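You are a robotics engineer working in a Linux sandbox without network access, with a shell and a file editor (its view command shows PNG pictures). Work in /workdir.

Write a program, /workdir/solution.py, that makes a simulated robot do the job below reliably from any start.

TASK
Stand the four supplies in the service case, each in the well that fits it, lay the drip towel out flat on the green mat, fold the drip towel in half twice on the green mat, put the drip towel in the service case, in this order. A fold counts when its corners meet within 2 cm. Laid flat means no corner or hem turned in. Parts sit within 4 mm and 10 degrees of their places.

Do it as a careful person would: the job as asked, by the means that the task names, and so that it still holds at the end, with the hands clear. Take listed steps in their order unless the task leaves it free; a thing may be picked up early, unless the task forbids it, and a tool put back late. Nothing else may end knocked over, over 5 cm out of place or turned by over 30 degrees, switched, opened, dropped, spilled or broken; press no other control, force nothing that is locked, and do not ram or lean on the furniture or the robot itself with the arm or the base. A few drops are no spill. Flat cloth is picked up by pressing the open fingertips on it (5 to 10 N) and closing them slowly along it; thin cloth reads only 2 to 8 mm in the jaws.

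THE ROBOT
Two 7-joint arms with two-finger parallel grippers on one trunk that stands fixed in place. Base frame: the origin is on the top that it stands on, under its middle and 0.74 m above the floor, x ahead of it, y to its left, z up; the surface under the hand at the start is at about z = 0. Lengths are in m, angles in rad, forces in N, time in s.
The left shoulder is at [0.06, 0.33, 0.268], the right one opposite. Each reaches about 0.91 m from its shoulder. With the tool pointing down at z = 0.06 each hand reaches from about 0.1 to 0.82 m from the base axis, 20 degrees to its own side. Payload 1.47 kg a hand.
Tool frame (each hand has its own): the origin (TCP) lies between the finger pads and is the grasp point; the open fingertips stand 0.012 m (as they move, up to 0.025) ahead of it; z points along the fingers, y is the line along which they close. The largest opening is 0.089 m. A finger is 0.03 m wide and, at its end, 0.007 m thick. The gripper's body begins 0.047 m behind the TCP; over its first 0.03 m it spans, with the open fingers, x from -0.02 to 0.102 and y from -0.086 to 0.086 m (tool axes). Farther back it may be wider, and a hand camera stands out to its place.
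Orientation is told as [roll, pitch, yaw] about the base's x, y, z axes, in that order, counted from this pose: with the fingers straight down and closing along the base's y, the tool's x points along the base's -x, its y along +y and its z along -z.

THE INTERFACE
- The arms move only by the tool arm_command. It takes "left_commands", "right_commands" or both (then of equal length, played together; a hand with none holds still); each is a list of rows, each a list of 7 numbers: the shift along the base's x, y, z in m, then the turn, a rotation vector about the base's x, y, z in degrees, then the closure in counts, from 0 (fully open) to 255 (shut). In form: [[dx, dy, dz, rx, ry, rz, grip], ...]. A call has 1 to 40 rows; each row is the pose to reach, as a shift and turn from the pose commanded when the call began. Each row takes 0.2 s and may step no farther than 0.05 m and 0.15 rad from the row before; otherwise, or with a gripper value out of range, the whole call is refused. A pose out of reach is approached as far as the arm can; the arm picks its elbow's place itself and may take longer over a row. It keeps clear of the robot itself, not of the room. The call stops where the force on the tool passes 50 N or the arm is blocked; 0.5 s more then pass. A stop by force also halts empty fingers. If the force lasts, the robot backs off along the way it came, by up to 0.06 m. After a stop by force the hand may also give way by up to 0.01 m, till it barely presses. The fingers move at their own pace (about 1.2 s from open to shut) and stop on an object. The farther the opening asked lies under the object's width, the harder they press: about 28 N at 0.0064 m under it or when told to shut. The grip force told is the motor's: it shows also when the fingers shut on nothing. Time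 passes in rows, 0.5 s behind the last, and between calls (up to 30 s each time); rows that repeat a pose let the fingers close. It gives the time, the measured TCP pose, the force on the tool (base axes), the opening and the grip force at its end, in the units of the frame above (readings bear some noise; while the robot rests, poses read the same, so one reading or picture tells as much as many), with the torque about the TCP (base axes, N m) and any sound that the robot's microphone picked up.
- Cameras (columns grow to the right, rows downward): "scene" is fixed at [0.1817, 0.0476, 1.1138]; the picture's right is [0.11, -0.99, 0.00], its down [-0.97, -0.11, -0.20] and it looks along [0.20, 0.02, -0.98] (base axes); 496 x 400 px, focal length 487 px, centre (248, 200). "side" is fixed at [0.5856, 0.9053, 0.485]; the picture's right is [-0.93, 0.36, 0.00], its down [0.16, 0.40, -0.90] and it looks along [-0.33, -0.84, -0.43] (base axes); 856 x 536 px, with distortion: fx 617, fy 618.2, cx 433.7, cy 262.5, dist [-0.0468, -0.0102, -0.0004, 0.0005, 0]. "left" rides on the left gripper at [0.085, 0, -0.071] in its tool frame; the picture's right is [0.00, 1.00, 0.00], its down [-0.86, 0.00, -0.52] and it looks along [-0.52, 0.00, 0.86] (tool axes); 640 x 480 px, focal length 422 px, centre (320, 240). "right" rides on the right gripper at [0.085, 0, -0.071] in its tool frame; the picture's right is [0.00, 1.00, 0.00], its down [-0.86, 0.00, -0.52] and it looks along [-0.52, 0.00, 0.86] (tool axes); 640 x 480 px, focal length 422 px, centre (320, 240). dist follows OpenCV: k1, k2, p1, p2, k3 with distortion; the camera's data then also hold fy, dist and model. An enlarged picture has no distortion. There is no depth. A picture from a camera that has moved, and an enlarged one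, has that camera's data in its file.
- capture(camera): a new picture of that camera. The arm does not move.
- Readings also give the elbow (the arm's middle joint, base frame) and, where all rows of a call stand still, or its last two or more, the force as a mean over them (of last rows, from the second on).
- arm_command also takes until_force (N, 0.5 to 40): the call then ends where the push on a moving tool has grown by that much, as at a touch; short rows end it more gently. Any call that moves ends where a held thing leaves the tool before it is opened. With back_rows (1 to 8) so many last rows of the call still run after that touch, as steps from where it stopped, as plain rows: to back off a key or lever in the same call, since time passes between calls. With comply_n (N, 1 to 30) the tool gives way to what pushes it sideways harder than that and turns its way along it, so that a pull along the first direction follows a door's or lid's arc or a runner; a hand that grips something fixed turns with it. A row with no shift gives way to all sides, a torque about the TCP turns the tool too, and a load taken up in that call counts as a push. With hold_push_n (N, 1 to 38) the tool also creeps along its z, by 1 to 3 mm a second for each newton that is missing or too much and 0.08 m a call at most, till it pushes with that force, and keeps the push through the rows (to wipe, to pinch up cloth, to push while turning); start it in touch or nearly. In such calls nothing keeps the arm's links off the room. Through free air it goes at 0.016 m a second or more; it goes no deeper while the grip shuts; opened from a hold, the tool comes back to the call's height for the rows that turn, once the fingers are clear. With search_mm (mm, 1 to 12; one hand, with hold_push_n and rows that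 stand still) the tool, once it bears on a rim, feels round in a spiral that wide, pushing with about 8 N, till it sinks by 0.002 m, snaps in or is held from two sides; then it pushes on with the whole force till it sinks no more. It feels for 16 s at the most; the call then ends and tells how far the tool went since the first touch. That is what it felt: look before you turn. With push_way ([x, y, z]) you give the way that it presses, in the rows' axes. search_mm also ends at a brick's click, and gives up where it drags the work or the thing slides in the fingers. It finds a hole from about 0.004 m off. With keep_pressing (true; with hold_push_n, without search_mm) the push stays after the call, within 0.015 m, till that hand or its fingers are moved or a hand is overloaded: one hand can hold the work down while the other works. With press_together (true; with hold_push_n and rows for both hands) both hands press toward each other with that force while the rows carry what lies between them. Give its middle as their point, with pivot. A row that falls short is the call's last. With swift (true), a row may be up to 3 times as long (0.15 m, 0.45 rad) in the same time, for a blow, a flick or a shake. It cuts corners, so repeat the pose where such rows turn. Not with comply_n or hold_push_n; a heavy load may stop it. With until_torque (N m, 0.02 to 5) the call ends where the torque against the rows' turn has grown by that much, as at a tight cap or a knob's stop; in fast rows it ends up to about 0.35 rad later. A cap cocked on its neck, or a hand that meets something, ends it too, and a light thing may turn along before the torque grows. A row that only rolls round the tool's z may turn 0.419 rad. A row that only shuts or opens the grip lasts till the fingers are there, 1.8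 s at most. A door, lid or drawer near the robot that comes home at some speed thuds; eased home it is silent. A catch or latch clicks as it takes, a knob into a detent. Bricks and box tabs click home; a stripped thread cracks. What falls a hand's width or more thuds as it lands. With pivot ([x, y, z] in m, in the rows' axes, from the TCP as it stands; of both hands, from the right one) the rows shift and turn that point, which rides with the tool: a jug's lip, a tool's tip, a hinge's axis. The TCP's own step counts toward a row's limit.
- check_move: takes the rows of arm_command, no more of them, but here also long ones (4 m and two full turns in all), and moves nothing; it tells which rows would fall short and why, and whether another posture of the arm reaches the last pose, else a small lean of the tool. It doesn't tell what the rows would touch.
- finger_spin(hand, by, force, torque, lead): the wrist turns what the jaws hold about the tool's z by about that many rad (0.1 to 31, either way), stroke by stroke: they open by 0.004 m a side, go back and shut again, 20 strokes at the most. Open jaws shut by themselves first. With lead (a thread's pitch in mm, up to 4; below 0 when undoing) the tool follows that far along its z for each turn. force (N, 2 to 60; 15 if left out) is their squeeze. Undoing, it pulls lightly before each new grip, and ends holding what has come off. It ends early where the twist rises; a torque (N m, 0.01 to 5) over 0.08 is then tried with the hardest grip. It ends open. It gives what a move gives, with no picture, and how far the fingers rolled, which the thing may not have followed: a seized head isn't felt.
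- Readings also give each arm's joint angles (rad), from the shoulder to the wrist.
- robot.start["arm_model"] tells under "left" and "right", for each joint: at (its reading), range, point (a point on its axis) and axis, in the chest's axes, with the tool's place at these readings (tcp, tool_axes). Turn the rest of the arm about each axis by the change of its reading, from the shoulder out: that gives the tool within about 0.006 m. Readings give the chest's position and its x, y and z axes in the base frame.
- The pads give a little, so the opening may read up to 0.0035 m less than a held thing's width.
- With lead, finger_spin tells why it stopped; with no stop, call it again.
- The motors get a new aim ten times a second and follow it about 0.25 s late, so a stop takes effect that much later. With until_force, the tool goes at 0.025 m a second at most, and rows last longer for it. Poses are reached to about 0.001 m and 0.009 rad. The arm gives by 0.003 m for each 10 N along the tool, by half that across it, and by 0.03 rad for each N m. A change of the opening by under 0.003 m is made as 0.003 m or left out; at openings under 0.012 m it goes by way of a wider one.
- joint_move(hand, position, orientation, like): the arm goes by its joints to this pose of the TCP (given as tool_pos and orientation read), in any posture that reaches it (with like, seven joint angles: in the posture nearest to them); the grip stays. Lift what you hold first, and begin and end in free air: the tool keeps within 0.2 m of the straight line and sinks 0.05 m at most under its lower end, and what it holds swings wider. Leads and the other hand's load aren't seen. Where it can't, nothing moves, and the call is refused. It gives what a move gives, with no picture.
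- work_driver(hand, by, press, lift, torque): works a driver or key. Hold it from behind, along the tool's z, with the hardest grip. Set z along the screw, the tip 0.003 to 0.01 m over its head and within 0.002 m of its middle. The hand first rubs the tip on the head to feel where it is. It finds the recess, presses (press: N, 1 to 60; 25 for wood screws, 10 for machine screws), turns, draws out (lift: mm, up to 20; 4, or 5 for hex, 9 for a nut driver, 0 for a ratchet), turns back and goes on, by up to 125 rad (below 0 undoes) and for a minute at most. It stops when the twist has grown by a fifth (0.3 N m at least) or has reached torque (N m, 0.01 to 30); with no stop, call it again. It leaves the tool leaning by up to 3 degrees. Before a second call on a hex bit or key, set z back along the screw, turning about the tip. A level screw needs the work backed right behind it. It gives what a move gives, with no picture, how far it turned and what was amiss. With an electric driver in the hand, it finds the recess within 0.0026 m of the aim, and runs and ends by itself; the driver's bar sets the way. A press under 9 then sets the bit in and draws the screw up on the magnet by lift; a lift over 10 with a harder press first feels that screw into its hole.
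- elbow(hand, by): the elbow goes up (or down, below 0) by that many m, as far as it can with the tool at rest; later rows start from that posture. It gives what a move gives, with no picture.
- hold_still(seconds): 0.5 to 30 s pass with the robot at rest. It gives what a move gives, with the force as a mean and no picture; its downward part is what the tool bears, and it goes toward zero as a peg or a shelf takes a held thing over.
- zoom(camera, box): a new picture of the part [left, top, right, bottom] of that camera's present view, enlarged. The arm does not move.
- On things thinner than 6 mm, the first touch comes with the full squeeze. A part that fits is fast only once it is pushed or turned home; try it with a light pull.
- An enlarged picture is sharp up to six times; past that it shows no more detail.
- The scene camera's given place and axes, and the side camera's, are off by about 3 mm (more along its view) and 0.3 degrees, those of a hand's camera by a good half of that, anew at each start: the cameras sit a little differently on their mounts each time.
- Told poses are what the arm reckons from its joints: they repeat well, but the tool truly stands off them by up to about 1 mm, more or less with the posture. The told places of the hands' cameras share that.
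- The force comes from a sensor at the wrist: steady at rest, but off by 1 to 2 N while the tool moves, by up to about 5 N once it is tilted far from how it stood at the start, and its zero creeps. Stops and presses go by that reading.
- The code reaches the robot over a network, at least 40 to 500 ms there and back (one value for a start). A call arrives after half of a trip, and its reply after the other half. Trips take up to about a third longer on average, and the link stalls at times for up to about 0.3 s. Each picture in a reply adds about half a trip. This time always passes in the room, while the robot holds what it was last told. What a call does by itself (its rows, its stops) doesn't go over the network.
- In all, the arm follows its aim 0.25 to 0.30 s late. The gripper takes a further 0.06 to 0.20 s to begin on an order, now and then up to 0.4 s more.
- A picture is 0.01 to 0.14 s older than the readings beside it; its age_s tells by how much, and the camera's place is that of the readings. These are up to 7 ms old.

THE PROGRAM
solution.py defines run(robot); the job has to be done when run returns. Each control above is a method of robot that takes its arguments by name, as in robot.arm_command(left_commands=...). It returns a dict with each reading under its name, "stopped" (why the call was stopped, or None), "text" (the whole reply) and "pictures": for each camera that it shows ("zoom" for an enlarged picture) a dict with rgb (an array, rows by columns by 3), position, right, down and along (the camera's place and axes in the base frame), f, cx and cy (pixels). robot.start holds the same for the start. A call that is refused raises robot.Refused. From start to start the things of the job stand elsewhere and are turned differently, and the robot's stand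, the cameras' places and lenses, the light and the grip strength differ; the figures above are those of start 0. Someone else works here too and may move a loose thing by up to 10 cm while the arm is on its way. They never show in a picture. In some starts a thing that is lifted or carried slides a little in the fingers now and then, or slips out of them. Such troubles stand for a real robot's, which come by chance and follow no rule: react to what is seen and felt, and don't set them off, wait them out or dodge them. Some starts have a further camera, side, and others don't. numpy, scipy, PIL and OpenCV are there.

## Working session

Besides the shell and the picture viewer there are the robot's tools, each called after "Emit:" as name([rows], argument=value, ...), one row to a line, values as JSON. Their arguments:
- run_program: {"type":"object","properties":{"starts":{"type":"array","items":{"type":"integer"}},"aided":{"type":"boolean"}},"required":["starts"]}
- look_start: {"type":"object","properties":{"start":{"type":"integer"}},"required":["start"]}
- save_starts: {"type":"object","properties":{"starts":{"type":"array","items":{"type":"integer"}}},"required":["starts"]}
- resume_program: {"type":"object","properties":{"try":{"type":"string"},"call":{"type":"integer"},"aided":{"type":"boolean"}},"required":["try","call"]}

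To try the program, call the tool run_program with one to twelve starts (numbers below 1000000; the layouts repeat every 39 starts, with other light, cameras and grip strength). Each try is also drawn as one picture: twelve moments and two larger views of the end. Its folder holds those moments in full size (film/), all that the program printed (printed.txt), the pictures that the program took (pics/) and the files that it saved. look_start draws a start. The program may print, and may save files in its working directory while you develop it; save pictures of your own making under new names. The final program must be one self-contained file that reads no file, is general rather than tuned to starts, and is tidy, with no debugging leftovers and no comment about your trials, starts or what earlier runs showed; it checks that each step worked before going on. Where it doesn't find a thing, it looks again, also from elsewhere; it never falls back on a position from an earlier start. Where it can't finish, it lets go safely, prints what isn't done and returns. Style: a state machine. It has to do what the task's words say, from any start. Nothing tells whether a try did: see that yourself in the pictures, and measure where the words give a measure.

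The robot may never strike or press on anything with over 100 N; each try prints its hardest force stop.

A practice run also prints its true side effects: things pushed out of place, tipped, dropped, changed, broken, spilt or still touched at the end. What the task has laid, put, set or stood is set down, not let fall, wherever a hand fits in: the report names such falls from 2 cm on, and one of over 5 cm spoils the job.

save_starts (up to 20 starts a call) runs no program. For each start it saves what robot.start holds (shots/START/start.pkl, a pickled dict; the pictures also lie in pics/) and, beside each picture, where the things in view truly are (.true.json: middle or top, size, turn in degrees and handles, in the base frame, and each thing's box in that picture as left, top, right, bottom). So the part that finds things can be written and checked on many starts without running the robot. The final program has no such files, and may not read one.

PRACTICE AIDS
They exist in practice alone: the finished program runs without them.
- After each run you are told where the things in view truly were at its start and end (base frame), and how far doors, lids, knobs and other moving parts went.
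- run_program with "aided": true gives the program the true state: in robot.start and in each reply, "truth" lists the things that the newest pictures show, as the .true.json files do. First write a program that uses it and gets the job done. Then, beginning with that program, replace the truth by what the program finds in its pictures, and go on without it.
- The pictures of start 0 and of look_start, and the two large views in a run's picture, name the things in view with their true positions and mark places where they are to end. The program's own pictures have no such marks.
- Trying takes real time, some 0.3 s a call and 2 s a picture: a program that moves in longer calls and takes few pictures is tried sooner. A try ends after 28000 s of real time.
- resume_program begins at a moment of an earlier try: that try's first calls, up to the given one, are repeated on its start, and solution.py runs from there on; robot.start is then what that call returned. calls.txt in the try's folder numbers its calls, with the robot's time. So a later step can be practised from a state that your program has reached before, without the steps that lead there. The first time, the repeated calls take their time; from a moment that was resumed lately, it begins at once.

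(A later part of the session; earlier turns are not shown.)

Emit:
run_program(starts=[965774,447980,158839,564736,153782,66124,458817,444094,533249,932505,717132,883353])

```text
start 965774: the program ran to its end; ended at 3178 s after 1294 calls; force stops 2, the hardest at 50 N; side effects: none; picture: runs/045_start965774/film.png
truly, at the start (base frame, m): service case middle [0.305, 0.227, 0.015], turned 133.0 degrees; inhibitor bottle middle [0.534, 0.261, 0.04], turned 88.0 degrees; dye dropper middle [0.536, 0.313, 0.036], turned 88.0 degrees; test strip tub middle [0.53, 0.149, 0.032], turned 88.0 degrees; power bridge middle [0.532, 0.205, 0.024], turned 138.0 degrees; drip towel middle [0.435, -0.405, 0.02], its own corners [[0.496, -0.429, 0.001], [0.452, -0.32, 0.001], [0.409, -0.314, 0.001], [0.347, -0.517, 0.002]], 25% lying open; green mat top [0.37, -0.085, 0.0], turned -90.0 degrees; service case top [0.287, 0.21, 0.004], turned 133.0 degrees; brown supply tray middle [0.533, 0.233, 0.005], turned 88.0 degrees; fan nut middle [0.362, 0.42, 0.012], turned -90.0 degrees; fan nut middle [0.404, 0.42, 0.012], turned -90.0 degrees; fan hub middle [0.298, 0.42, 0.014], turned 90.0 degrees; fan nut middle [0.446, 0.42, 0.012], turned -90.0 degrees; fan nut middle [0.488, 0.42, 0.012], turned -90.0 degrees
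truly, at the end (base frame, m): service case middle [0.306, 0.227, 0.015], turned 133.0 degrees; inhibitor bottle middle [0.43, 0.242, 0.04], turned 101.0 degrees; dye dropper middle [0.4, 0.274, 0.036], turned 72.0 degrees; test strip tub middle [0.371, 0.303, 0.032], turned 43.0 degrees; power bridge middle [0.334, 0.342, 0.024], turned 134.0 degrees; drip towel middle [0.306, -0.122, 0.004], its own corners [[0.388, 0.038, 0.001], [0.392, -0.257, 0.001], [0.332, -0.282, 0.001], [0.359, 0.004, 0.001]], 51% lying open; green mat top [0.37, -0.085, 0.0], turned -90.0 degrees; service case top [0.288, 0.21, 0.004], turned 133.0 degrees; brown supply tray middle [0.533, 0.233, 0.005], turned 88.0 degrees
Setback in FLATTEN: the towel is not in the fingers.
Not done: lay the towel flat; fold it once; fold it again; put it in the case.

start 447980: the program ran to its end; ended at 835 s after 322 calls; force stops 0; side effects: none; picture: runs/045_start447980/film.png
truly, at the start (base frame, m): service case middle [0.266, 0.156, 0.015], turned 101.0 degrees; inhibitor bottle middle [0.507, 0.196, 0.04], turned 90.0 degrees; dye dropper middle [0.507, 0.248, 0.036], turned 90.0 degrees; test strip tub middle [0.507, 0.083, 0.032], turned 90.0 degrees; power bridge middle [0.507, 0.14, 0.024], turned 140.0 degrees; drip towel middle [0.431, -0.493, 0.019], its own corners [[0.49, -0.537, 0.001], [0.455, -0.427, 0.001], [0.402, -0.398, 0.001], [0.347, -0.609, 0.002]], 27% lying open; green mat top [0.37, -0.185, 0.0], turned -90.0 degrees; service case top [0.242, 0.151, 0.004], turned 101.0 degrees; brown supply tray middle [0.507, 0.168, 0.005], turned 90.0 degrees; fan nut middle [0.446, 0.32, 0.012], turned -90.0 degrees; fan nut middle [0.488, 0.32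, 0.012], turned -90.0 degrees; fan nut middle [0.404, 0.32, 0.012], turned -90.0 degrees; fan nut middle [0.362, 0.32, 0.012], turned -90.0 degrees; fan hub middle [0.298, 0.32, 0.014], turned 90.0 degrees; radiator fan middle [0.345, 0.435, 0.013], turned 94.0 degrees; finger guard middle [0.51, 0.445, 0.008], turned 95.0 degrees
truly, at the end (base frame, m): service case middle [0.266, 0.156, 0.015], turned 101.0 degrees; inhibitor bottle middle [0.379, 0.104, 0.04], turned 101.0 degrees; dye dropper middle [0.371, 0.146, 0.036], turned 101.0 degrees; test strip tub middle [0.363, 0.185, 0.032], turned 101.0 degrees; power bridge middle [0.354, 0.238, 0.024], turned 101.0 degrees; drip towel middle [0.239, 0.147, 0.008], its own corners [[0.32, 0.085, 0.005], [0.318, 0.078, 0.012], [0.321, 0.078, 0.007], [0.319, 0.079, 0.005]], 26% lying open; green mat top [0.37, -0.185, 0.0], turned -90.0 degrees; service case top [0.242, 0.151, 0.004], turned 101.0 degrees; fan hub middle [0.298, 0.32, 0.014], turned 90.0 degrees; fan nut middle [0.362, 0.32, 0.012], turned -90.0 degrees; fan nut middle [0.404, 0.32, 0.012], turned -90.0 degrees; brown supply tray middle [0.507, 0.168, 0.005], turned 90.0 degrees; fan nut middle [0.446, 0.32, 0.012], turned -90.0 degrees; fan nut middle [0.488, 0.32, 0.012], turned -90.0 degrees; radiator fan middle [0.345, 0.435, 0.013], turned 94.0 degrees
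Done: the supplies stand in their wells and the folded towel lies in the case.

start 158839: the program ran to its end; ended at 534 s after 256 calls; force stops 0; side effects: none; picture: runs/045_start158839/film.png
truly, at the start (base frame, m): service case middle [0.29, 0.266, 0.015], turned 75.0 degrees; inhibitor bottle middle [0.526, 0.292, 0.04], turned 98.0 degrees; dye dropper middle [0.519, 0.344, 0.036], turned 98.0 degrees; test strip tub middle [0.542, 0.18, 0.032], turned 98.0 degrees; power bridge middle [0.534, 0.237, 0.024], turned 148.0 degrees; drip towel middle [0.385, -0.353, 0.021], its own corners [[0.457, -0.368, 0.001], [0.383, -0.291, 0.001], [0.322, -0.272, 0.001], [0.319, -0.498, 0.001]], 29% lying open; green mat top [0.37, -0.085, 0.0], turned -90.0 degrees; service case top [0.266, 0.272, 0.004], turned 75.0 degrees; brown supply tray middle [0.53, 0.265, 0.005], turned 98.0 degrees; fan nut middle [0.362, 0.42, 0.012], turned -90.0 degrees; fan nut middle [0.404, 0.42, 0.012], turned -90.0 degrees; fan hub middle [0.298, 0.42, 0.014], turned 90.0 degrees; fan nut middle [0.446, 0.42, 0.012], turned -90.0 degrees; fan nut middle [0.488, 0.42, 0.012], turned -90.0 degrees
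truly, at the end (base frame, m): service case middle [0.289, 0.266, 0.015], turned 75.0 degrees; inhibitor bottle middle [0.367, 0.17, 0.04], turned 83.0 degrees; dye dropper middle [0.378, 0.212, 0.036], turned 83.0 degrees; test strip tub middle [0.39, 0.252, 0.032], turned 75.0 degrees; power bridge middle [0.403, 0.303, 0.024], turned 75.0 degrees; drip towel middle [0.254, 0.275, 0.008], its own corners [[0.162, 0.218, 0.006], [0.164, 0.224, 0.005], [0.159, 0.236, 0.005], [0.164, 0.221, 0.01]], 26% lying open; green mat top [0.37, -0.085, 0.0], turned -90.0 degrees; service case top [0.265, 0.273, 0.004], turned 75.0 degrees; fan hub middle [0.298, 0.42, 0.014], turned 90.0 degrees; fan nut middle [0.362, 0.42, 0.012], turned -90.0 degrees; fan nut middle [0.404, 0.42, 0.012], turned -90.0 degrees; fan nut middle [0.446, 0.42, 0.012], turned -90.0 degrees; brown supply tray middle [0.53, 0.265, 0.005], turned 98.0 degrees; fan nut middle [0.488, 0.42, 0.012], turned -90.0 degrees; radiator fan middle [0.345, 0.535, 0.013], turned 94.0 degrees; drain valve middle [0.31, -0.79, 0.024], turned -90.0 degrees
Done: the supplies stand in their wells and the folded towel lies in the case.

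start 564736: the program ran to its end; ended at 735 s after 321 calls; force stops 0; side effects: none; picture: runs/045_start564736/film.png
truly, at the start (base frame, m): service case middle [0.355, 0.24, 0.015], turned 90.0 degrees; inhibitor bottle middle [0.527, 0.298, 0.04], turned 90.0 degrees; dye dropper middle [0.527, 0.35, 0.036], turned 90.0 degrees; test strip tub middle [0.528, 0.185, 0.032], turned 90.0 degrees; power bridge middle [0.528, 0.242, 0.024], turned 140.0 degrees; drip towel middle [0.427, -0.384, 0.018], its own corners [[0.483, -0.433, 0.003], [0.479, -0.313, 0.001], [0.444, -0.293, 0.001], [0.278, -0.435, 0.001]], 27% lying open; green mat top [0.37, -0.085, 0.0], turned -90.0 degrees; service case top [0.331, 0.24, 0.004], turned 90.0 degrees; brown supply tray middle [0.528, 0.27, 0.005], turned 90.0 degrees; fan nut middle [0.446, 0.42, 0.012], turned -90.0 degrees; fan nut middle [0.404, 0.42, 0.012], turned -90.0 degrees; fan nut middle [0.488, 0.42, 0.012], turned -90.0 degrees; fan nut middle [0.362, 0.42, 0.012], turned -90.0 degrees; fan hub middle [0.298, 0.42, 0.014], turned 90.0 degrees
truly, at the end (base frame, m): service case middle [0.351, 0.24, 0.015], turned 90.0 degrees; inhibitor bottle middle [0.452, 0.167, 0.04], turned 90.0 degrees; dye dropper middle [0.453, 0.21, 0.036], turned 90.0 degrees; test strip tub middle [0.452, 0.251, 0.032], turned 90.0 degrees; power bridge middle [0.452, 0.305, 0.024], turned 90.0 degrees; drip towel middle [0.318, 0.238, 0.008], its own corners [[0.237, 0.17, 0.011], [0.239, 0.169, 0.012], [0.237, 0.17, 0.014], [0.238, 0.178, 0.005]], 26% lying open; green mat top [0.37, -0.085, 0.0], turned -90.0 degrees; service case top [0.327, 0.24, 0.004], turned 90.0 degrees; fan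 nut middle [0.362, 0.42, 0.012], turned -90.0 degrees; fan hub middle [0.298, 0.42, 0.014], turned 90.0 degrees; fan nut middle [0.404, 0.42, 0.012], turned -90.0 degrees; fan nut middle [0.446, 0.42, 0.012], turned -90.0 degrees; brown supply tray middle [0.527, 0.27, 0.005], turned 90.0 degrees; fan nut middle [0.488, 0.42, 0.012], turned -90.0 degrees; radiator fan middle [0.345, 0.535, 0.013], turned 94.0 degrees; finger guard middle [0.51, 0.545, 0.008], turned 95.0 degrees
Setback in FLATTEN: the left hand did not arrive.
Done: the supplies stand in their wells and the folded towel lies in the case.

start 153782: the program ran to its end; ended at 3267 s after 1254 calls; force stops 0; side effects: none; picture: runs/045_start153782/film.png
truly, at the start (base frame, m): service case middle [0.355, 0.39, 0.015], turned 90.0 degrees; inhibitor bottle middle [0.565, 0.437, 0.04], turned 92.0 degrees; dye dropper middle [0.563, 0.489, 0.036], turned 92.0 degrees; test strip tub middle [0.569, 0.324, 0.032], turned 92.0 degrees; power bridge middle [0.567, 0.381, 0.024], turned 142.0 degrees; drip towel middle [0.423, -0.249, 0.018], its own corners [[0.495, -0.252, 0.001], [0.419, -0.181, 0.001], [0.374, -0.168, 0.001], [0.338, -0.386, 0.001]], 30% lying open; green mat top [0.37, 0.065, 0.0], turned -90.0 degrees; service case top [0.331, 0.39, 0.004], turned 90.0 degrees; brown supply tray middle [0.566, 0.409, 0.005], turned 92.0 degrees; fan nut middle [0.404, 0.57, 0.012], turned -90.0 degrees; fan nut middle [0.362, 0.57, 0.012], turned -90.0 degrees; fan nut middle [0.446, 0.57, 0.012], turned -90.0 degrees; fan hub middle [0.298, 0.57, 0.014], turned 90.0 degrees; fan nut middle [0.488, 0.57, 0.012], turned -90.0 degrees
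truly, at the end (base frame, m): service case middle [0.354, 0.392, 0.015], turned 90.0 degrees; inhibitor bottle middle [0.453, 0.317, 0.04], turned 91.0 degrees; dye dropper middle [0.455, 0.361, 0.036], turned 92.0 degrees; test strip tub middle [0.455, 0.402, 0.032], turned 90.0 degrees; power bridge middle [0.456, 0.454, 0.024], turned 90.0 degrees; drip towel middle [0.348, 0.029, 0.002], its own corners [[0.194, -0.133, 0.001], [0.197, 0.151, 0.001], [0.501, 0.189, 0.006], [0.508, -0.12, 0.001]], 97% lying open; green mat top [0.37, 0.065, 0.0], turned -90.0 degrees; service case top [0.329, 0.392, 0.004], turned 90.0 degrees
Setback in STOW: the fingers did not catch all layers cleanly.
Setback in FLATTEN: the right hand did not arrive.
Setback in FLATTEN: the right arm cannot go there.
Not done: lay the towel flat; fold it once; fold it again; put it in the case.

start 66124: the program ran to its end; ended at 2023 s after 859 calls; force stops 0; side effects: none; picture: runs/045_start66124/film.png
truly, at the start (base frame, m): service case middle [0.306, 0.338, 0.015], turned 88.0 degrees; inhibitor bottle middle [0.529, 0.351, 0.04], turned 84.0 degrees; dye dropper middle [0.534, 0.402, 0.036], turned 84.0 degrees; test strip tub middle [0.517, 0.238, 0.032], turned 84.0 degrees; power bridge middle [0.523, 0.295, 0.024], turned 134.0 degrees; drip towel middle [0.461, -0.281, 0.018], its own corners [[0.538, -0.284, 0.001], [0.461, -0.208, 0.001], [0.392, -0.201, 0.001], [0.422, -0.377, 0.002]], 26% lying open; green mat top [0.37, 0.015, 0.0], turned -90.0 degrees; service case top [0.282, 0.339, 0.004], turned 88.0 degrees; brown supply tray middle [0.526, 0.323, 0.005], turned 84.0 degrees; fan nut middle [0.446, 0.52, 0.012], turned -90.0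 degrees; fan nut middle [0.404, 0.52, 0.012], turned -90.0 degrees; fan nut middle [0.488, 0.52, 0.012], turned -90.0 degrees; fan nut middle [0.362, 0.52, 0.012], turned -90.0 degrees; fan hub middle [0.298, 0.52, 0.014], turned 90.0 degrees; radiator fan middle [0.345, 0.635, 0.013], turned 94.0 degrees; finger guard middle [0.51, 0.645, 0.008], turned 95.0 degrees
truly, at the end (base frame, m): service case middle [0.306, 0.338, 0.015], turned 88.0 degrees; inhibitor bottle middle [0.405, 0.261, 0.04], turned 82.0 degrees; dye dropper middle [0.407, 0.305, 0.036], turned 82.0 degrees; test strip tub middle [0.408, 0.347, 0.032], turned 88.0 degrees; power bridge middle [0.409, 0.4, 0.024], turned 88.0 degrees; drip towel middle [0.274, 0.334, 0.008], its own corners [[0.195, 0.261, 0.016], [0.197, 0.263, 0.005], [0.197, 0.27, 0.005], [0.194, 0.266, 0.016]], 26% lying open; green mat top [0.37, 0.015, 0.0], turned -90.0 degrees; service case top [0.282, 0.339, 0.004], turned 88.0 degrees; fan hub middle [0.298, 0.52, 0.014], turned 90.0 degrees; fan nut middle [0.362, 0.52, 0.012], turned -90.0 degrees; fan nut middle [0.404, 0.52, 0.012], turned -90.0 degrees; fan nut middle [0.446, 0.52, 0.012], turned -90.0 degrees; fan nut middle [0.488, 0.52, 0.012], turned -90.0 degrees; brown supply tray middle [0.526, 0.323, 0.005], turned 84.0 degrees; drain valve middle [0.31, -0.69, 0.024], turned -90.0 degrees; radiator fan middle [0.345, 0.635, 0.013], turned 94.0 degrees
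Setback in STOW: the fingers did not catch all layers cleanly.
Setback in FLATTEN: the towel is not in the fingers.
Setback in FLATTEN: the left arm cannot go there.
Setback in INSPECT: the towel is not in view.
Done: the supplies stand in their wells and the folded towel lies in the case.

start 458817: the program ran to its end; ended at 510 s after 231 calls; force stops 0; side effects: none; picture: runs/045_start458817/film.png
truly, at the start (base frame, m): service case middle [0.308, 0.364, 0.015], turned 92.0 degrees; inhibitor bottle middle [0.508, 0.353, 0.04], turned 93.0 degrees; dye dropper middle [0.506, 0.405, 0.036], turned 93.0 degrees; test strip tub middle [0.513, 0.24, 0.032], turned 93.0 degrees; power bridge middle [0.511, 0.297, 0.024], turned 143.0 degrees; drip towel middle [0.482, -0.294, 0.017], its own corners [[0.533, -0.332, 0.001], [0.523, -0.225, 0.001], [0.473, -0.189, 0.001], [0.347, -0.379, 0.001]], 28% lying open; green mat top [0.37, 0.015, 0.0], turned -90.0 degrees; service case top [0.284, 0.363, 0.004], turned 92.0 degrees; brown supply tray middle [0.51, 0.325, 0.005], turned 93.0 degrees; fan nut middle [0.362, 0.52, 0.012], turned -90.0 degrees; fan nut middle [0.404, 0.52, 0.012], turned -90.0 degrees; fan nut middle [0.446, 0.52, 0.012], turned -90.0 degrees; fan hub middle [0.298, 0.52, 0.014], turned 90.0 degrees; fan nut middle [0.488, 0.52, 0.012], turned -90.0 degrees
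truly, at the end (base frame, m): service case middle [0.303, 0.364, 0.015], turned 93.0 degrees; inhibitor bottle middle [0.408, 0.295, 0.04], turned 96.0 degrees; dye dropper middle [0.405, 0.338, 0.036], turned 125.0 degrees; test strip tub middle [0.404, 0.38, 0.032], turned 93.0 degrees; power bridge middle [0.402, 0.433, 0.024], turned 92.0 degrees; drip towel middle [0.279, 0.36, 0.008], its own corners [[0.21, 0.277, 0.007], [0.214, 0.286, 0.005], [0.209, 0.278, 0.011], [0.212, 0.277, 0.008]], 26% lying open; green mat top [0.37, 0.015, 0.0], turned -90.0 degrees; service case top [0.279, 0.363, 0.004], turned 93.0 degrees; fan hub middle [0.298, 0.52, 0.014], turned 90.0 degrees; fan nut middle [0.362, 0.52, 0.012], turned -90.0 degrees; fan nut middle [0.404, 0.52, 0.012], turned -90.0 degrees; fan nut middle [0.446, 0.52, 0.012], turned -90.0 degrees; fan nut middle [0.488, 0.52, 0.012], turned -90.0 degrees; brown supply tray middle [0.509, 0.325, 0.005], turned 92.0 degrees; radiator fan middle [0.345, 0.635, 0.013], turned 94.0 degrees; orange bent tube middle [0.184, -0.724, 0.051], turned 90.0 degrees
Done: the supplies stand in their wells and the folded towel lies in the case.

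start 444094: the program ran to its end; ended at 657 s after 288 calls; force stops 0; side effects: none; picture: runs/045_start444094/film.png
truly, at the start (base frame, m): service case middle [0.297, 0.148, 0.015], turned 117.0 degrees; inhibitor bottle middle [0.552, 0.167, 0.04], turned 99.0 degrees; dye dropper middle [0.545, 0.218, 0.036], turned 99.0 degrees; test strip tub middle [0.569, 0.055, 0.032], turned 99.0 degrees; power bridge middle [0.561, 0.112, 0.024], turned 149.0 degrees; drip towel middle [0.468, -0.461, 0.019], its own corners [[0.523, -0.518, 0.003], [0.503, -0.407, 0.001], [0.443, -0.357, 0.003], [0.333, -0.539, 0.001]], 28% lying open; green mat top [0.37, -0.185, 0.0], turned -90.0 degrees; service case top [0.275, 0.137, 0.004], turned 117.0 degrees; brown supply tray middle [0.557, 0.139, 0.005], turned 99.0 degrees; fan nut middle [0.404, 0.32, 0.012], turned -90.0 degrees; fan nut middle [0.362, 0.32, 0.012], turned -90.0 degrees; fan nut middle [0.446, 0.32, 0.012], turned -90.0 degrees; fan hub middle [0.298, 0.32, 0.014], turned 90.0 degrees; fan nut middle [0.488, 0.32, 0.012], turned -90.0 degrees
truly, at the end (base frame, m): service case middle [0.299, 0.148, 0.015], turned 116.0 degrees; inhibitor bottle middle [0.422, 0.128, 0.04], turned 95.0 degrees; dye dropper middle [0.401, 0.167, 0.036], turned 96.0 degrees; test strip tub middle [0.384, 0.204, 0.032], turned 116.0 degrees; power bridge middle [0.361, 0.25, 0.024], turned 116.0 degrees; drip towel middle [0.274, 0.136, 0.008], its own corners [[0.237, 0.038, 0.006], [0.24, 0.034, 0.008], [0.242, 0.032, 0.009], [0.235, 0.044, 0.005]], 26% lying open; green mat top [0.37, -0.185, 0.0], turned -90.0 degrees; service case top [0.277, 0.137, 0.004], turned 116.0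 degrees; fan hub middle [0.298, 0.32, 0.014], turned 90.0 degrees; fan nut middle [0.362, 0.32, 0.012], turned -90.0 degrees; fan nut middle [0.404, 0.32, 0.012], turned -90.0 degrees; fan nut middle [0.446, 0.32, 0.012], turned -90.0 degrees; fan nut middle [0.488, 0.32, 0.012], turned -90.0 degrees; brown supply tray middle [0.557, 0.139, 0.005], turned 99.0 degrees; radiator fan middle [0.345, 0.435, 0.013], turned 94.0 degrees
Done: the supplies stand in their wells and the folded towel lies in the case.

start 533249: the program ran to its end; ended at 2402 s after 962 calls; force stops 0; side effects: none; picture: runs/045_start533249/film.png
truly, at the start (base frame, m): service case middle [0.29, 0.319, 0.015], turned 76.0 degrees; inhibitor bottle middle [0.55, 0.309, 0.04], turned 96.0 degrees; dye dropper middle [0.544, 0.361, 0.036], turned 96.0 degrees; test strip tub middle [0.561, 0.197, 0.032], turned 96.0 degrees; power bridge middle [0.555, 0.253, 0.024], turned 146.0 degrees; drip towel middle [0.427, -0.332, 0.018], its own corners [[0.493, -0.332, 0.001], [0.421, -0.263, 0.001], [0.376, -0.252, 0.001], [0.389, -0.46, 0.002]], 27% lying open; green mat top [0.37, -0.035, 0.0], turned -90.0 degrees; service case top [0.266, 0.325, 0.004], turned 76.0 degrees; brown supply tray middle [0.552, 0.281, 0.005], turned 96.0 degrees; fan nut middle [0.362, 0.47, 0.012], turned -90.0 degrees; fan nut middle [0.404, 0.47, 0.012], turned -90.0 degrees; fan hub middle [0.298, 0.47, 0.014], turned 90.0 degrees
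truly, at the end (base frame, m): service case middle [0.286, 0.318, 0.015], turned 76.0 degrees; inhibitor bottle middle [0.367, 0.223, 0.04], turned 82.0 degrees; dye dropper middle [0.378, 0.266, 0.036], turned 81.0 degrees; test strip tub middle [0.387, 0.305, 0.032], turned 76.0 degrees; power bridge middle [0.4, 0.356, 0.024], turned 76.0 degrees; drip towel middle [0.255, 0.326, 0.008], its own corners [[0.295, 0.232, 0.028], [0.303, 0.237, 0.009], [0.303, 0.232, 0.013], [0.293, 0.234, 0.02]], 26% lying open; green mat top [0.37, -0.035, 0.0], turned -90.0 degrees; service case top [0.262, 0.324, 0.004], turned 76.0 degrees; fan hub middle [0.298, 0.47, 0.014], turned 90.0 degrees; fan nut middle [0.362, 0.47, 0.012], turned -90.0 degrees; fan nut middle [0.404, 0.47, 0.012], turned -90.0 degrees; fan nut middle [0.446, 0.47, 0.012], turned -90.0 degrees; fan nut middle [0.488, 0.47, 0.012], turned -90.0 degrees; radiator fan middle [0.345, 0.585, 0.013], turned 94.0 degrees; brown supply tray middle [0.552, 0.281, 0.005], turned 96.0 degrees; drain valve middle [0.31, -0.74, 0.024], turned -90.0 degrees
Setback in FOLD_AGAIN: the towel is not in the fingers.
Setback in FLATTEN: the right arm cannot go there.
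Setback in FLATTEN: the right arm cannot go there.
Setback in FLATTEN: the right arm cannot go there.
Setback in FLATTEN: the right arm cannot go there.
Done: the supplies stand in their wells and the folded towel lies in the case.

start 932505: the program ran to its end; ended at 852 s after 354 calls; force stops 0; side effects: none; picture: runs/045_start932505/film.png
truly, at the start (base frame, m): service case middle [0.355, 0.34, 0.015], turned 90.0 degrees; inhibitor bottle middle [0.542, 0.353, 0.04], turned 98.0 degrees; dye dropper middle [0.534, 0.404, 0.036], turned 98.0 degrees; test strip tub middle [0.558, 0.241, 0.032], turned 98.0 degrees; power bridge middle [0.55, 0.297, 0.024], turned 148.0 degrees; drip towel middle [0.439, -0.255, 0.022], its own corners [[0.509, -0.303, 0.001], [0.466, -0.207, 0.001], [0.421, -0.172, 0.001], [0.355, -0.358, 0.001]], 25% lying open; green mat top [0.37, 0.015, 0.0], turned -90.0 degrees; service case top [0.331, 0.34, 0.004], turned 90.0 degrees; radiator fan middle [0.345, 0.635, 0.013], turned 94.0 degrees; fan hub middle [0.298, 0.52, 0.014], turned 90.0 degrees; fan nut middle [0.362, 0.52, 0.012], turned -90.0 degrees; fan nut middle [0.404, 0.52, 0.012], turned -90.0 degrees; fan nut middle [0.446, 0.52, 0.012], turned -90.0 degrees; leaflet middle [0.101, 0.885, 0.133], turned 90.0 degrees; finger guard middle [0.51, 0.645, 0.008], turned 95.0 degrees; fan nut middle [0.488, 0.52, 0.012], turned -90.0 degrees
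truly, at the end (base frame, m): service case middle [0.355, 0.34, 0.015], turned 90.0 degrees; inhibitor bottle middle [0.456, 0.266, 0.04], turned 98.0 degrees; dye dropper middle [0.457, 0.31, 0.036], turned 100.0 degrees; test strip tub middle [0.457, 0.35, 0.032], turned 90.0 degrees; power bridge middle [0.456, 0.403, 0.024], turned 90.0 degrees; drip towel middle [0.333, 0.336, 0.008], its own corners [[0.263, 0.258, 0.009], [0.264, 0.254, 0.007], [0.262, 0.256, 0.007], [0.264, 0.264, 0.005]], 26% lying open; green mat top [0.37, 0.015, 0.0], turned -90.0 degrees; service case top [0.331, 0.34, 0.004], turned 90.0 degrees; fan nut middle [0.362, 0.52, 0.012], turned -90.0 degrees; fan nut middle [0.404, 0.52, 0.012], turned -90.0 degrees; fan hub middle [0.298, 0.52, 0.014], turned 90.0 degrees; fan nut middle [0.446, 0.52, 0.012], turned -90.0 degrees; fan nut middle [0.488, 0.52, 0.012], turned -90.0 degrees; brown supply tray middle [0.546, 0.325, 0.005], turned 98.0 degrees; drain valve middle [0.31, -0.69, 0.024], turned -90.0 degrees; radiator fan middle [0.345, 0.635, 0.013], turned 94.0 degrees
Done: the supplies stand in their wells and the folded towel lies in the case.

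start 717132: the program ran to its end; ended at 500 s after 230 calls; force stops 0; side effects: none; picture: runs/045_start717132/film.png
truly, at the start (base frame, m): service case middle [0.318, 0.353, 0.015], turned -75.0 degrees; inhibitor bottle middle [0.541, 0.398, 0.04], turned 104.0 degrees; dye dropper middle [0.529, 0.448, 0.036], turned 104.0 degrees; test strip tub middle [0.568, 0.288, 0.032], turned 104.0 degrees; power bridge middle [0.555, 0.343, 0.024], turned 154.0 degrees; drip towel middle [0.413, -0.248, 0.019], its own corners [[0.484, -0.247, 0.001], [0.403, -0.165, 0.001], [0.355, -0.176, 0.001], [0.382, -0.396, 0.002]], 29% lying open; green mat top [0.37, 0.015, 0.0], turned -90.0 degrees; service case top [0.342, 0.359, 0.004], turned -75.0 degrees; brown supply tray middle [0.548, 0.37, 0.005], turned 104.0 degrees; fan nut middle [0.404, 0.52, 0.012], turned -90.0 degrees; fan nut middle [0.362, 0.52, 0.012], turned -90.0 degrees; fan nut middle [0.446, 0.52, 0.012], turned -90.0 degrees; fan nut middle [0.488, 0.52, 0.012], turned -90.0 degrees; fan hub middle [0.298, 0.52, 0.014], turned 90.0 degrees
truly, at the end (base frame, m): service case middle [0.318, 0.354, 0.015], turned -76.0 degrees; inhibitor bottle middle [0.202, 0.4, 0.04], turned 120.0 degrees; dye dropper middle [0.213, 0.357, 0.036], turned 89.0 degrees; test strip tub middle [0.224, 0.318, 0.032], turned 15.0 degrees; power bridge middle [0.236, 0.267, 0.024], turned 105.0 degrees; drip towel middle [0.332, 0.357, 0.008], its own corners [[0.269, 0.276, 0.005], [0.273, 0.268, 0.011], [0.273, 0.266, 0.006], [0.275, 0.27, 0.005]], 26% lying open; green mat top [0.37, 0.015, 0.0], turned -90.0 degrees; service case top [0.342, 0.36, 0.004], turned -76.0 degrees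; fan nut middle [0.362, 0.52, 0.012], turned -90.0 degrees; fan nut middle [0.404, 0.52, 0.012], turned -90.0 degrees; fan hub middle [0.298, 0.52, 0.014], turned 90.0 degrees; fan nut middle [0.446, 0.52, 0.012], turned -90.0 degrees; fan nut middle [0.488, 0.52, 0.012], turned -90.0 degrees; brown supply tray middle [0.548, 0.37, 0.005], turned 104.0 degrees; radiator fan middle [0.345, 0.635, 0.013], turned 94.0 degrees; drain valve middle [0.31, -0.69, 0.024], turned -90.0 degrees
Done: the supplies stand in their wells and the folded towel lies in the case.

start 883353: the program ran to its end; ended at 474 s after 222 calls; force stops 0; side effects: none; picture: runs/045_start883353/film.png
truly, at the start (base frame, m): service case middle [0.355, 0.29, 0.015], turned 90.0 degrees; inhibitor bottle middle [0.544, 0.329, 0.04], turned 87.0 degrees; dye dropper middle [0.548, 0.38, 0.036], turned 87.0 degrees; test strip tub middle [0.538, 0.216, 0.032], turned 87.0 degrees; power bridge middle [0.541, 0.273, 0.024], turned 137.0 degrees; drip towel middle [0.438, -0.34, 0.019], its own corners [[0.513, -0.349, 0.001], [0.444, -0.267, 0.001], [0.37, -0.248, 0.001], [0.362, -0.46, 0.001]], 28% lying open; green mat top [0.37, -0.035, 0.0], turned -90.0 degrees; service case top [0.331, 0.29, 0.004], turned 90.0 degrees; brown supply tray middle [0.543, 0.301, 0.005], turned 87.0 degrees; fan nut middle [0.404, 0.47, 0.012], turned -90.0 degrees; fan nut middle [0.446, 0.47, 0.012], turned -90.0 degrees; fan nut middle [0.362, 0.47, 0.012], turned -90.0 degrees; fan nut middle [0.488, 0.47, 0.012], turned -90.0 degrees; fan hub middle [0.298, 0.47, 0.014], turned 90.0 degrees
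truly, at the end (base frame, m): service case middle [0.352, 0.286, 0.015], turned 90.0 degrees; inhibitor bottle middle [0.453, 0.214, 0.04], turned 87.0 degrees; dye dropper middle [0.453, 0.256, 0.036], turned 86.0 degrees; test strip tub middle [0.453, 0.298, 0.032], turned 90.0 degrees; power bridge middle [0.453, 0.351, 0.024], turned 90.0 degrees; drip towel middle [0.328, 0.285, 0.008], its own corners [[0.256, 0.209, 0.005], [0.262, 0.205, 0.006], [0.258, 0.203, 0.008], [0.26, 0.207, 0.01]], 26% lying open; green mat top [0.37, -0.035, 0.0], turned -90.0 degrees; service case top [0.327, 0.286, 0.004], turned 90.0 degrees; fan nut middle [0.362, 0.47, 0.012], turned -90.0 degrees; fan hub middle [0.298, 0.47, 0.014], turned 90.0 degrees; fan nut middle [0.404, 0.47, 0.012], turned -90.0 degrees; fan nut middle [0.446, 0.47, 0.012], turned -90.0 degrees; fan nut middle [0.488, 0.47, 0.012], turned -90.0 degrees; brown supply tray middle [0.542, 0.301, 0.005], turned 86.0 degrees; radiator fan middle [0.345, 0.585, 0.013], turned 94.0 degrees; drain valve middle [0.31, -0.74, 0.024], turned -90.0 degrees
Done: the supplies stand in their wells and the folded towel lies in the case.
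```

```bash
cd /workdir; ls runs/045_start965774; ls runs/045_start965774/pics | head -20; ls runs/045_start965774/pics | wc -l; head -60 runs/045_start965774/calls.txt; cat runs/045_start965774/printed.txt; cat dev/ld.py
```

```text
calls.txt
film
film.png
pics
printed.txt
solution.py
000_left.json
000_left.png
000_right.json
000_right.png
000_scene.json
000_scene.png
000_side.json
000_side.png
001_scene.json
001_scene.png
006_left.json
006_left.png
007_right.json
007_right.png
012_left.json
012_left.png
016_left.json
016_left.png
022_right.json
022_right.png
308
1 0.1 s capture
2 3.2 s joint_move
3 5.9 s joint_move
4 7.1 s hold_still
5 7.3 s capture
6 7.6 s capture
7 10.2 s joint_move
8 14.5 s joint_move
9 15.7 s hold_still
10 15.9 s capture
11 18.4 s joint_move
12 19.5 s hold_still
13 19.8 s capture
14 25.4 s joint_move
15 31.2 s joint_move
16 32.4 s hold_still
17 32.6 s capture
18 35.0 s joint_move
19 36.2 s hold_still
20 36.4 s capture
21 42.9 s joint_move
22 45.3 s joint_move
23 46.5 s hold_still
24 46.7 s capture
25 54.0 s joint_move
26 55.8 s arm_command
27 57.0 s hold_still
28 57.2 s capture
29 60.9 s arm_command
30 62.0 s hold_still
31 62.2 s capture
32 66.2 s arm_command
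33 67.8 s arm_command
34 71.5 s arm_command
35 74.8 s arm_command
36 76.2 s arm_command
37 77.7 s arm_command
38 78.7 s arm_command
39 80.0 s arm_command
40 83.2 s arm_command
41 84.3 s arm_command
42 85.6 s arm_command
43 87.5 s arm_command
44 89.9 s joint_move
45 91.8 s arm_command
46 93.1 s hold_still
47 93.3 s capture
48 95.9 s joint_move
49 97.2 s arm_command
50 98.5 s hold_still
51 98.7 s capture
52 102.0 s arm_command
53 103.2 s hold_still
54 103.5 s capture
55 107.4 s arm_command
56 109.0 s arm_command
57 112.7 s arm_command
58 116.1 s arm_command
59 117.5 s arm_command
60 118.8 s arm_command
Setback in FLATTEN: the towel is not in the fingers.
Not done: lay the towel flat; fold it once; fold it again; put it in the case.
import sys,glob,re,json,random
sys.path.insert(0,'/workdir/dev')
from core import *
def mounts_of(d):
    x=np.array(re.search(r'calib \[([^\]]*)\]',open(d+'/log.txt').read())[1].split(),float); return x[5:].reshape(2,6),Square(x[:2],x[2],x[3:5])
def load(f,mounts):
    d=json.load(open(f[:-4]+'.json')); d['rgb']=cv2.imread(f)[...,::-1]; h='left' if f[-5]=='l' else 'right'; v=View(d).remounted(mounts[HANDS.index(h)]); r=d['read']
    v.mask_fingers(Pose(np.array(r[h+'_tool_pos']),Rotation.from_euler('xyz',r[h+'_orientation']).as_matrix()@FINGERS_DOWN),r[h+'_width']); return v,{t['name']:t for t in (d['truth'] or [])[::-1]}
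def case_pose(c):
    sq=Square(np.array(c['centre'][:2]),np.radians(c['yaw']),CASE_SIZE); return upright(at(sq.place(*-CASE_MIDDLE),0),sq.angle)
```

View /workdir/runs/045_start965774/film.png

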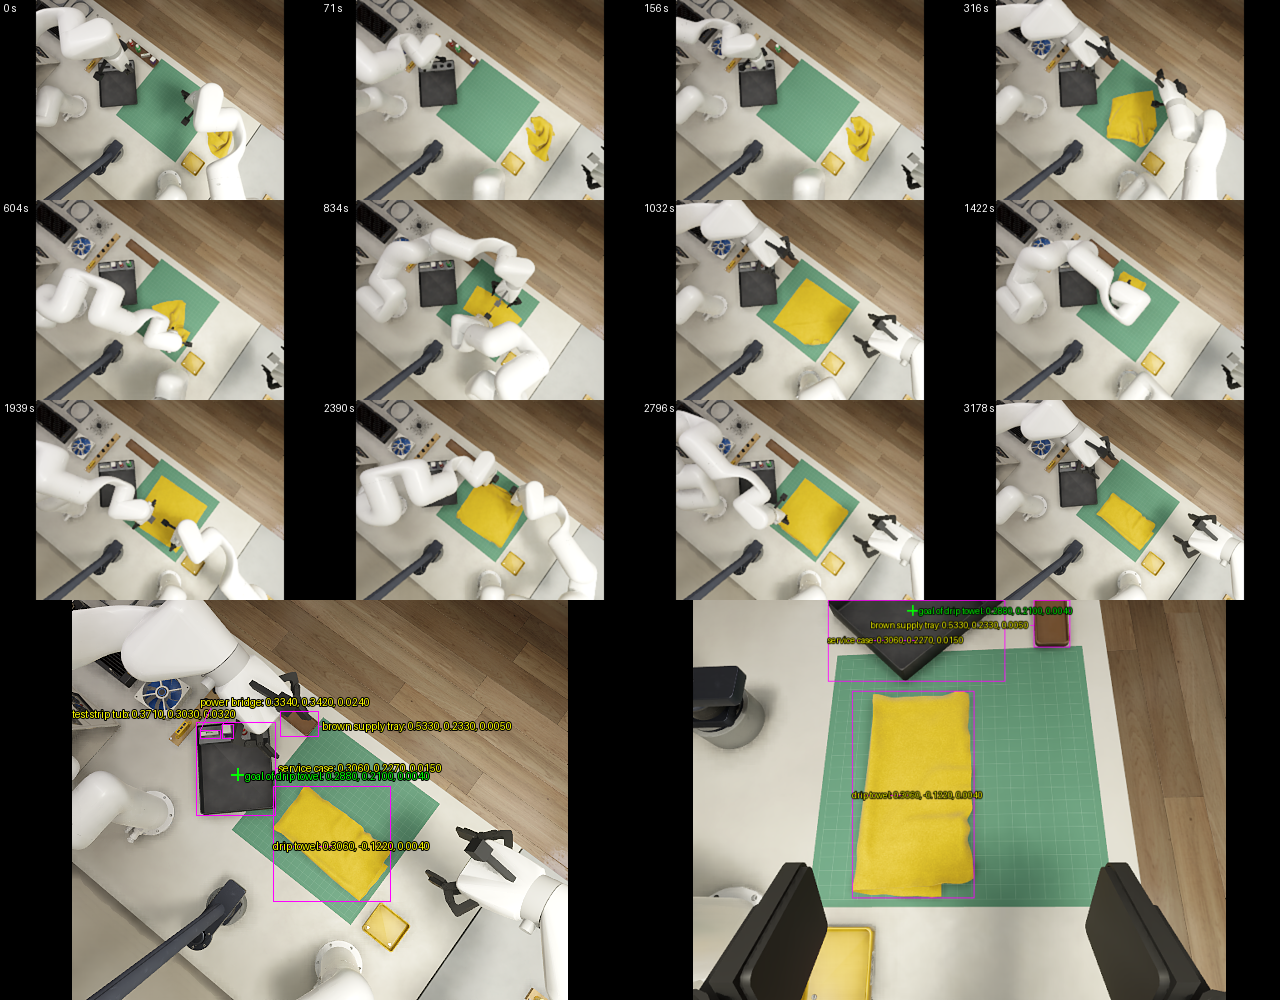

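```bash
cd /workdir; cat runs/045_start965774/pics/006_left.json | head -c 1500; echo; ls runs/045_start965774/pics | grep png | tr '\n' ' '; ls runs/045_start965774/film; sed -n 120,200p dev/harness.py
```

```text
{"position": [0.3994, 0.0935, 0.4997], "right": [-0.9976, -0.001, 0.0684], "down": [-0.0205, 0.958, -0.2859], "along": [-0.0653, -0.2867, -0.9559], "f": 421.5, "cx": 320.0, "cy": 240.0, "age_s": 0.083}
000_left.png 000_right.png 000_scene.png 000_side.png 001_scene.png 006_left.png 007_right.png 012_left.png 016_left.png 022_right.png 026_right.png 031_left.png 036_left.png 040_left.png 061_left.png 066_left.png 070_left.png 090_left.png 095_left.png 098_left.png 1006_left.png 1007_right.png 1029_left.png 1030_right.png 1050_left.png 1051_right.png 1072_left.png 1073_right.png 1093_left.png 1094_right.png 1115_left.png 1116_right.png 1136_left.png 1137_right.png 1157_left.png 1158_right.png 1179_left.png 1180_right.png 118_left.png 1200_left.png 1201_right.png 1221_left.png 1222_right.png 122_left.png 1243_left.png 1244_right.png 1264_left.png 1265_right.png 126_left.png 1286_left.png 1287_right.png 1302_left.png 1303_right.png 1321_left.png 1322_right.png 1337_left.png 1338_right.png 1354_left.png 1355_right.png 1371_left.png 1372_right.png 144_left.png 149_left.png 150_right.png 169_left.png 170_right.png 188_left.png 189_right.png 214_left.png 215_right.png 239_left.png 240_right.png 257_left.png 258_right.png 279_left.png 280_right.png 283_left.png 297_left.png 301_left.png 305_left.png 306_right.png 310_left.png 326_left.png 327_right.png 344_left.png 345_right.png 368_left.png 369_right.png 392_left.png 393_right.png 409_left.png 410_right.png 429_left.png 430_right.png 446_left.png 447_right.png 463_left.png 464_right.png 481_left.png 482_right.png 503_left.png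 504_right.png 525_left.png 526_right.png 546_left.png 547_right.png 568_left.png 569_right.png 590_left.png 591_right.png 612_left.png 613_right.png 629_left.png 630_right.png 654_left.png 655_right.png 658_left.png 672_left.png 676_left.png 680_left.png 681_right.png 684_left.png 701_left.png 702_right.png 717_left.png 718_right.png 734_left.png 735_right.png 752_left.png 753_right.png 769_left.png 770_right.png 791_left.png 792_right.png 813_left.png 814_right.png 836_left.png 837_right.png 857_left.png 858_right.png 879_left.png 880_right.png 895_left.png 896_right.png 919_left.png 920_right.png 935_left.png 936_right.png 951_left.png 952_right.png 969_left.png 970_right.png 990_left.png 991_right.png 00_0s.png
01_71s.png
02_156s.png
03_316s.png
04_604s.png
05_834s.png
06_1032s.png
07_1422s.png
08_1939s.png
09_2390s.png
10_2796s.png
11_3178s.png
def spread_of(t):
    C=np.array(t['own_corners'])[:,:2]; d=sorted(norm(C[i]-C[j]) for i in range(4) for j in range(i)); return d
def on_state(name,job):
    SPY.tag={'ORIENT':'cal','SURVEY':'survey','STAND':'stand','INSPECT':'watch' if job.folds is None else 'fold'}.get(name,name.lower().replace('_',''))
    LAST['w']=job.towel; LAST['job']=job; log('STATE',name)
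def on_inspected(job):
    t=corners('towel'); o=job.shape.outline; log('area %.3f'%(o.area/TOWEL**2),o.box.size,'off %.3f'%job.towel.mat.beyond(o.points).max())
    if t and t['lies_open']<0.6:
        log('uv',(o.box.local(np.array(t['own_corners'])[:,:2])*1000).round().astype(int).tolist())
def sup_truth(job):
    c=SPY.T('service case')
    if not c or 'centre' not in c: return log('no case truth')
    sq=Square(np.array(c['centre'][:2]),np.radians(c['yaw']),CASE_SIZE); C=upright(at(sq.place(*-CASE_MIDDLE),0),sq.angle); out=[]
    for s in SUPPLIES:
        t=SPY.T(s.name)
        out.append(f"{s.name.split()[-1]} "+(f"{1000*norm(s.well(C).p[:2]-t['centre'][:2]):.1f}/{1000*t['foot_top_z'][0]:.0f}/{t['tilt']}" if t else '?'))
    log('SUPPLIES',*out,'case',c['centre'][:2],c['yaw'])
    return Square(sq.place(0,0.024),sq.angle,COMPARTMENT_SIZE)
def on_confirmed(job):
    t=corners('stowed'); tray=sup_truth(job)
    if t and tray: log('in tray',(tray.local(np.array(t['own_corners'])[:,:2])*1000).round().astype(int).tolist(),(tray.local(np.array(t['corners'])[:,:2])*1000).round().astype(int).tolist())
HOOKS.update(state=on_state,inspected=on_inspected,confirmed=on_confirmed)
```

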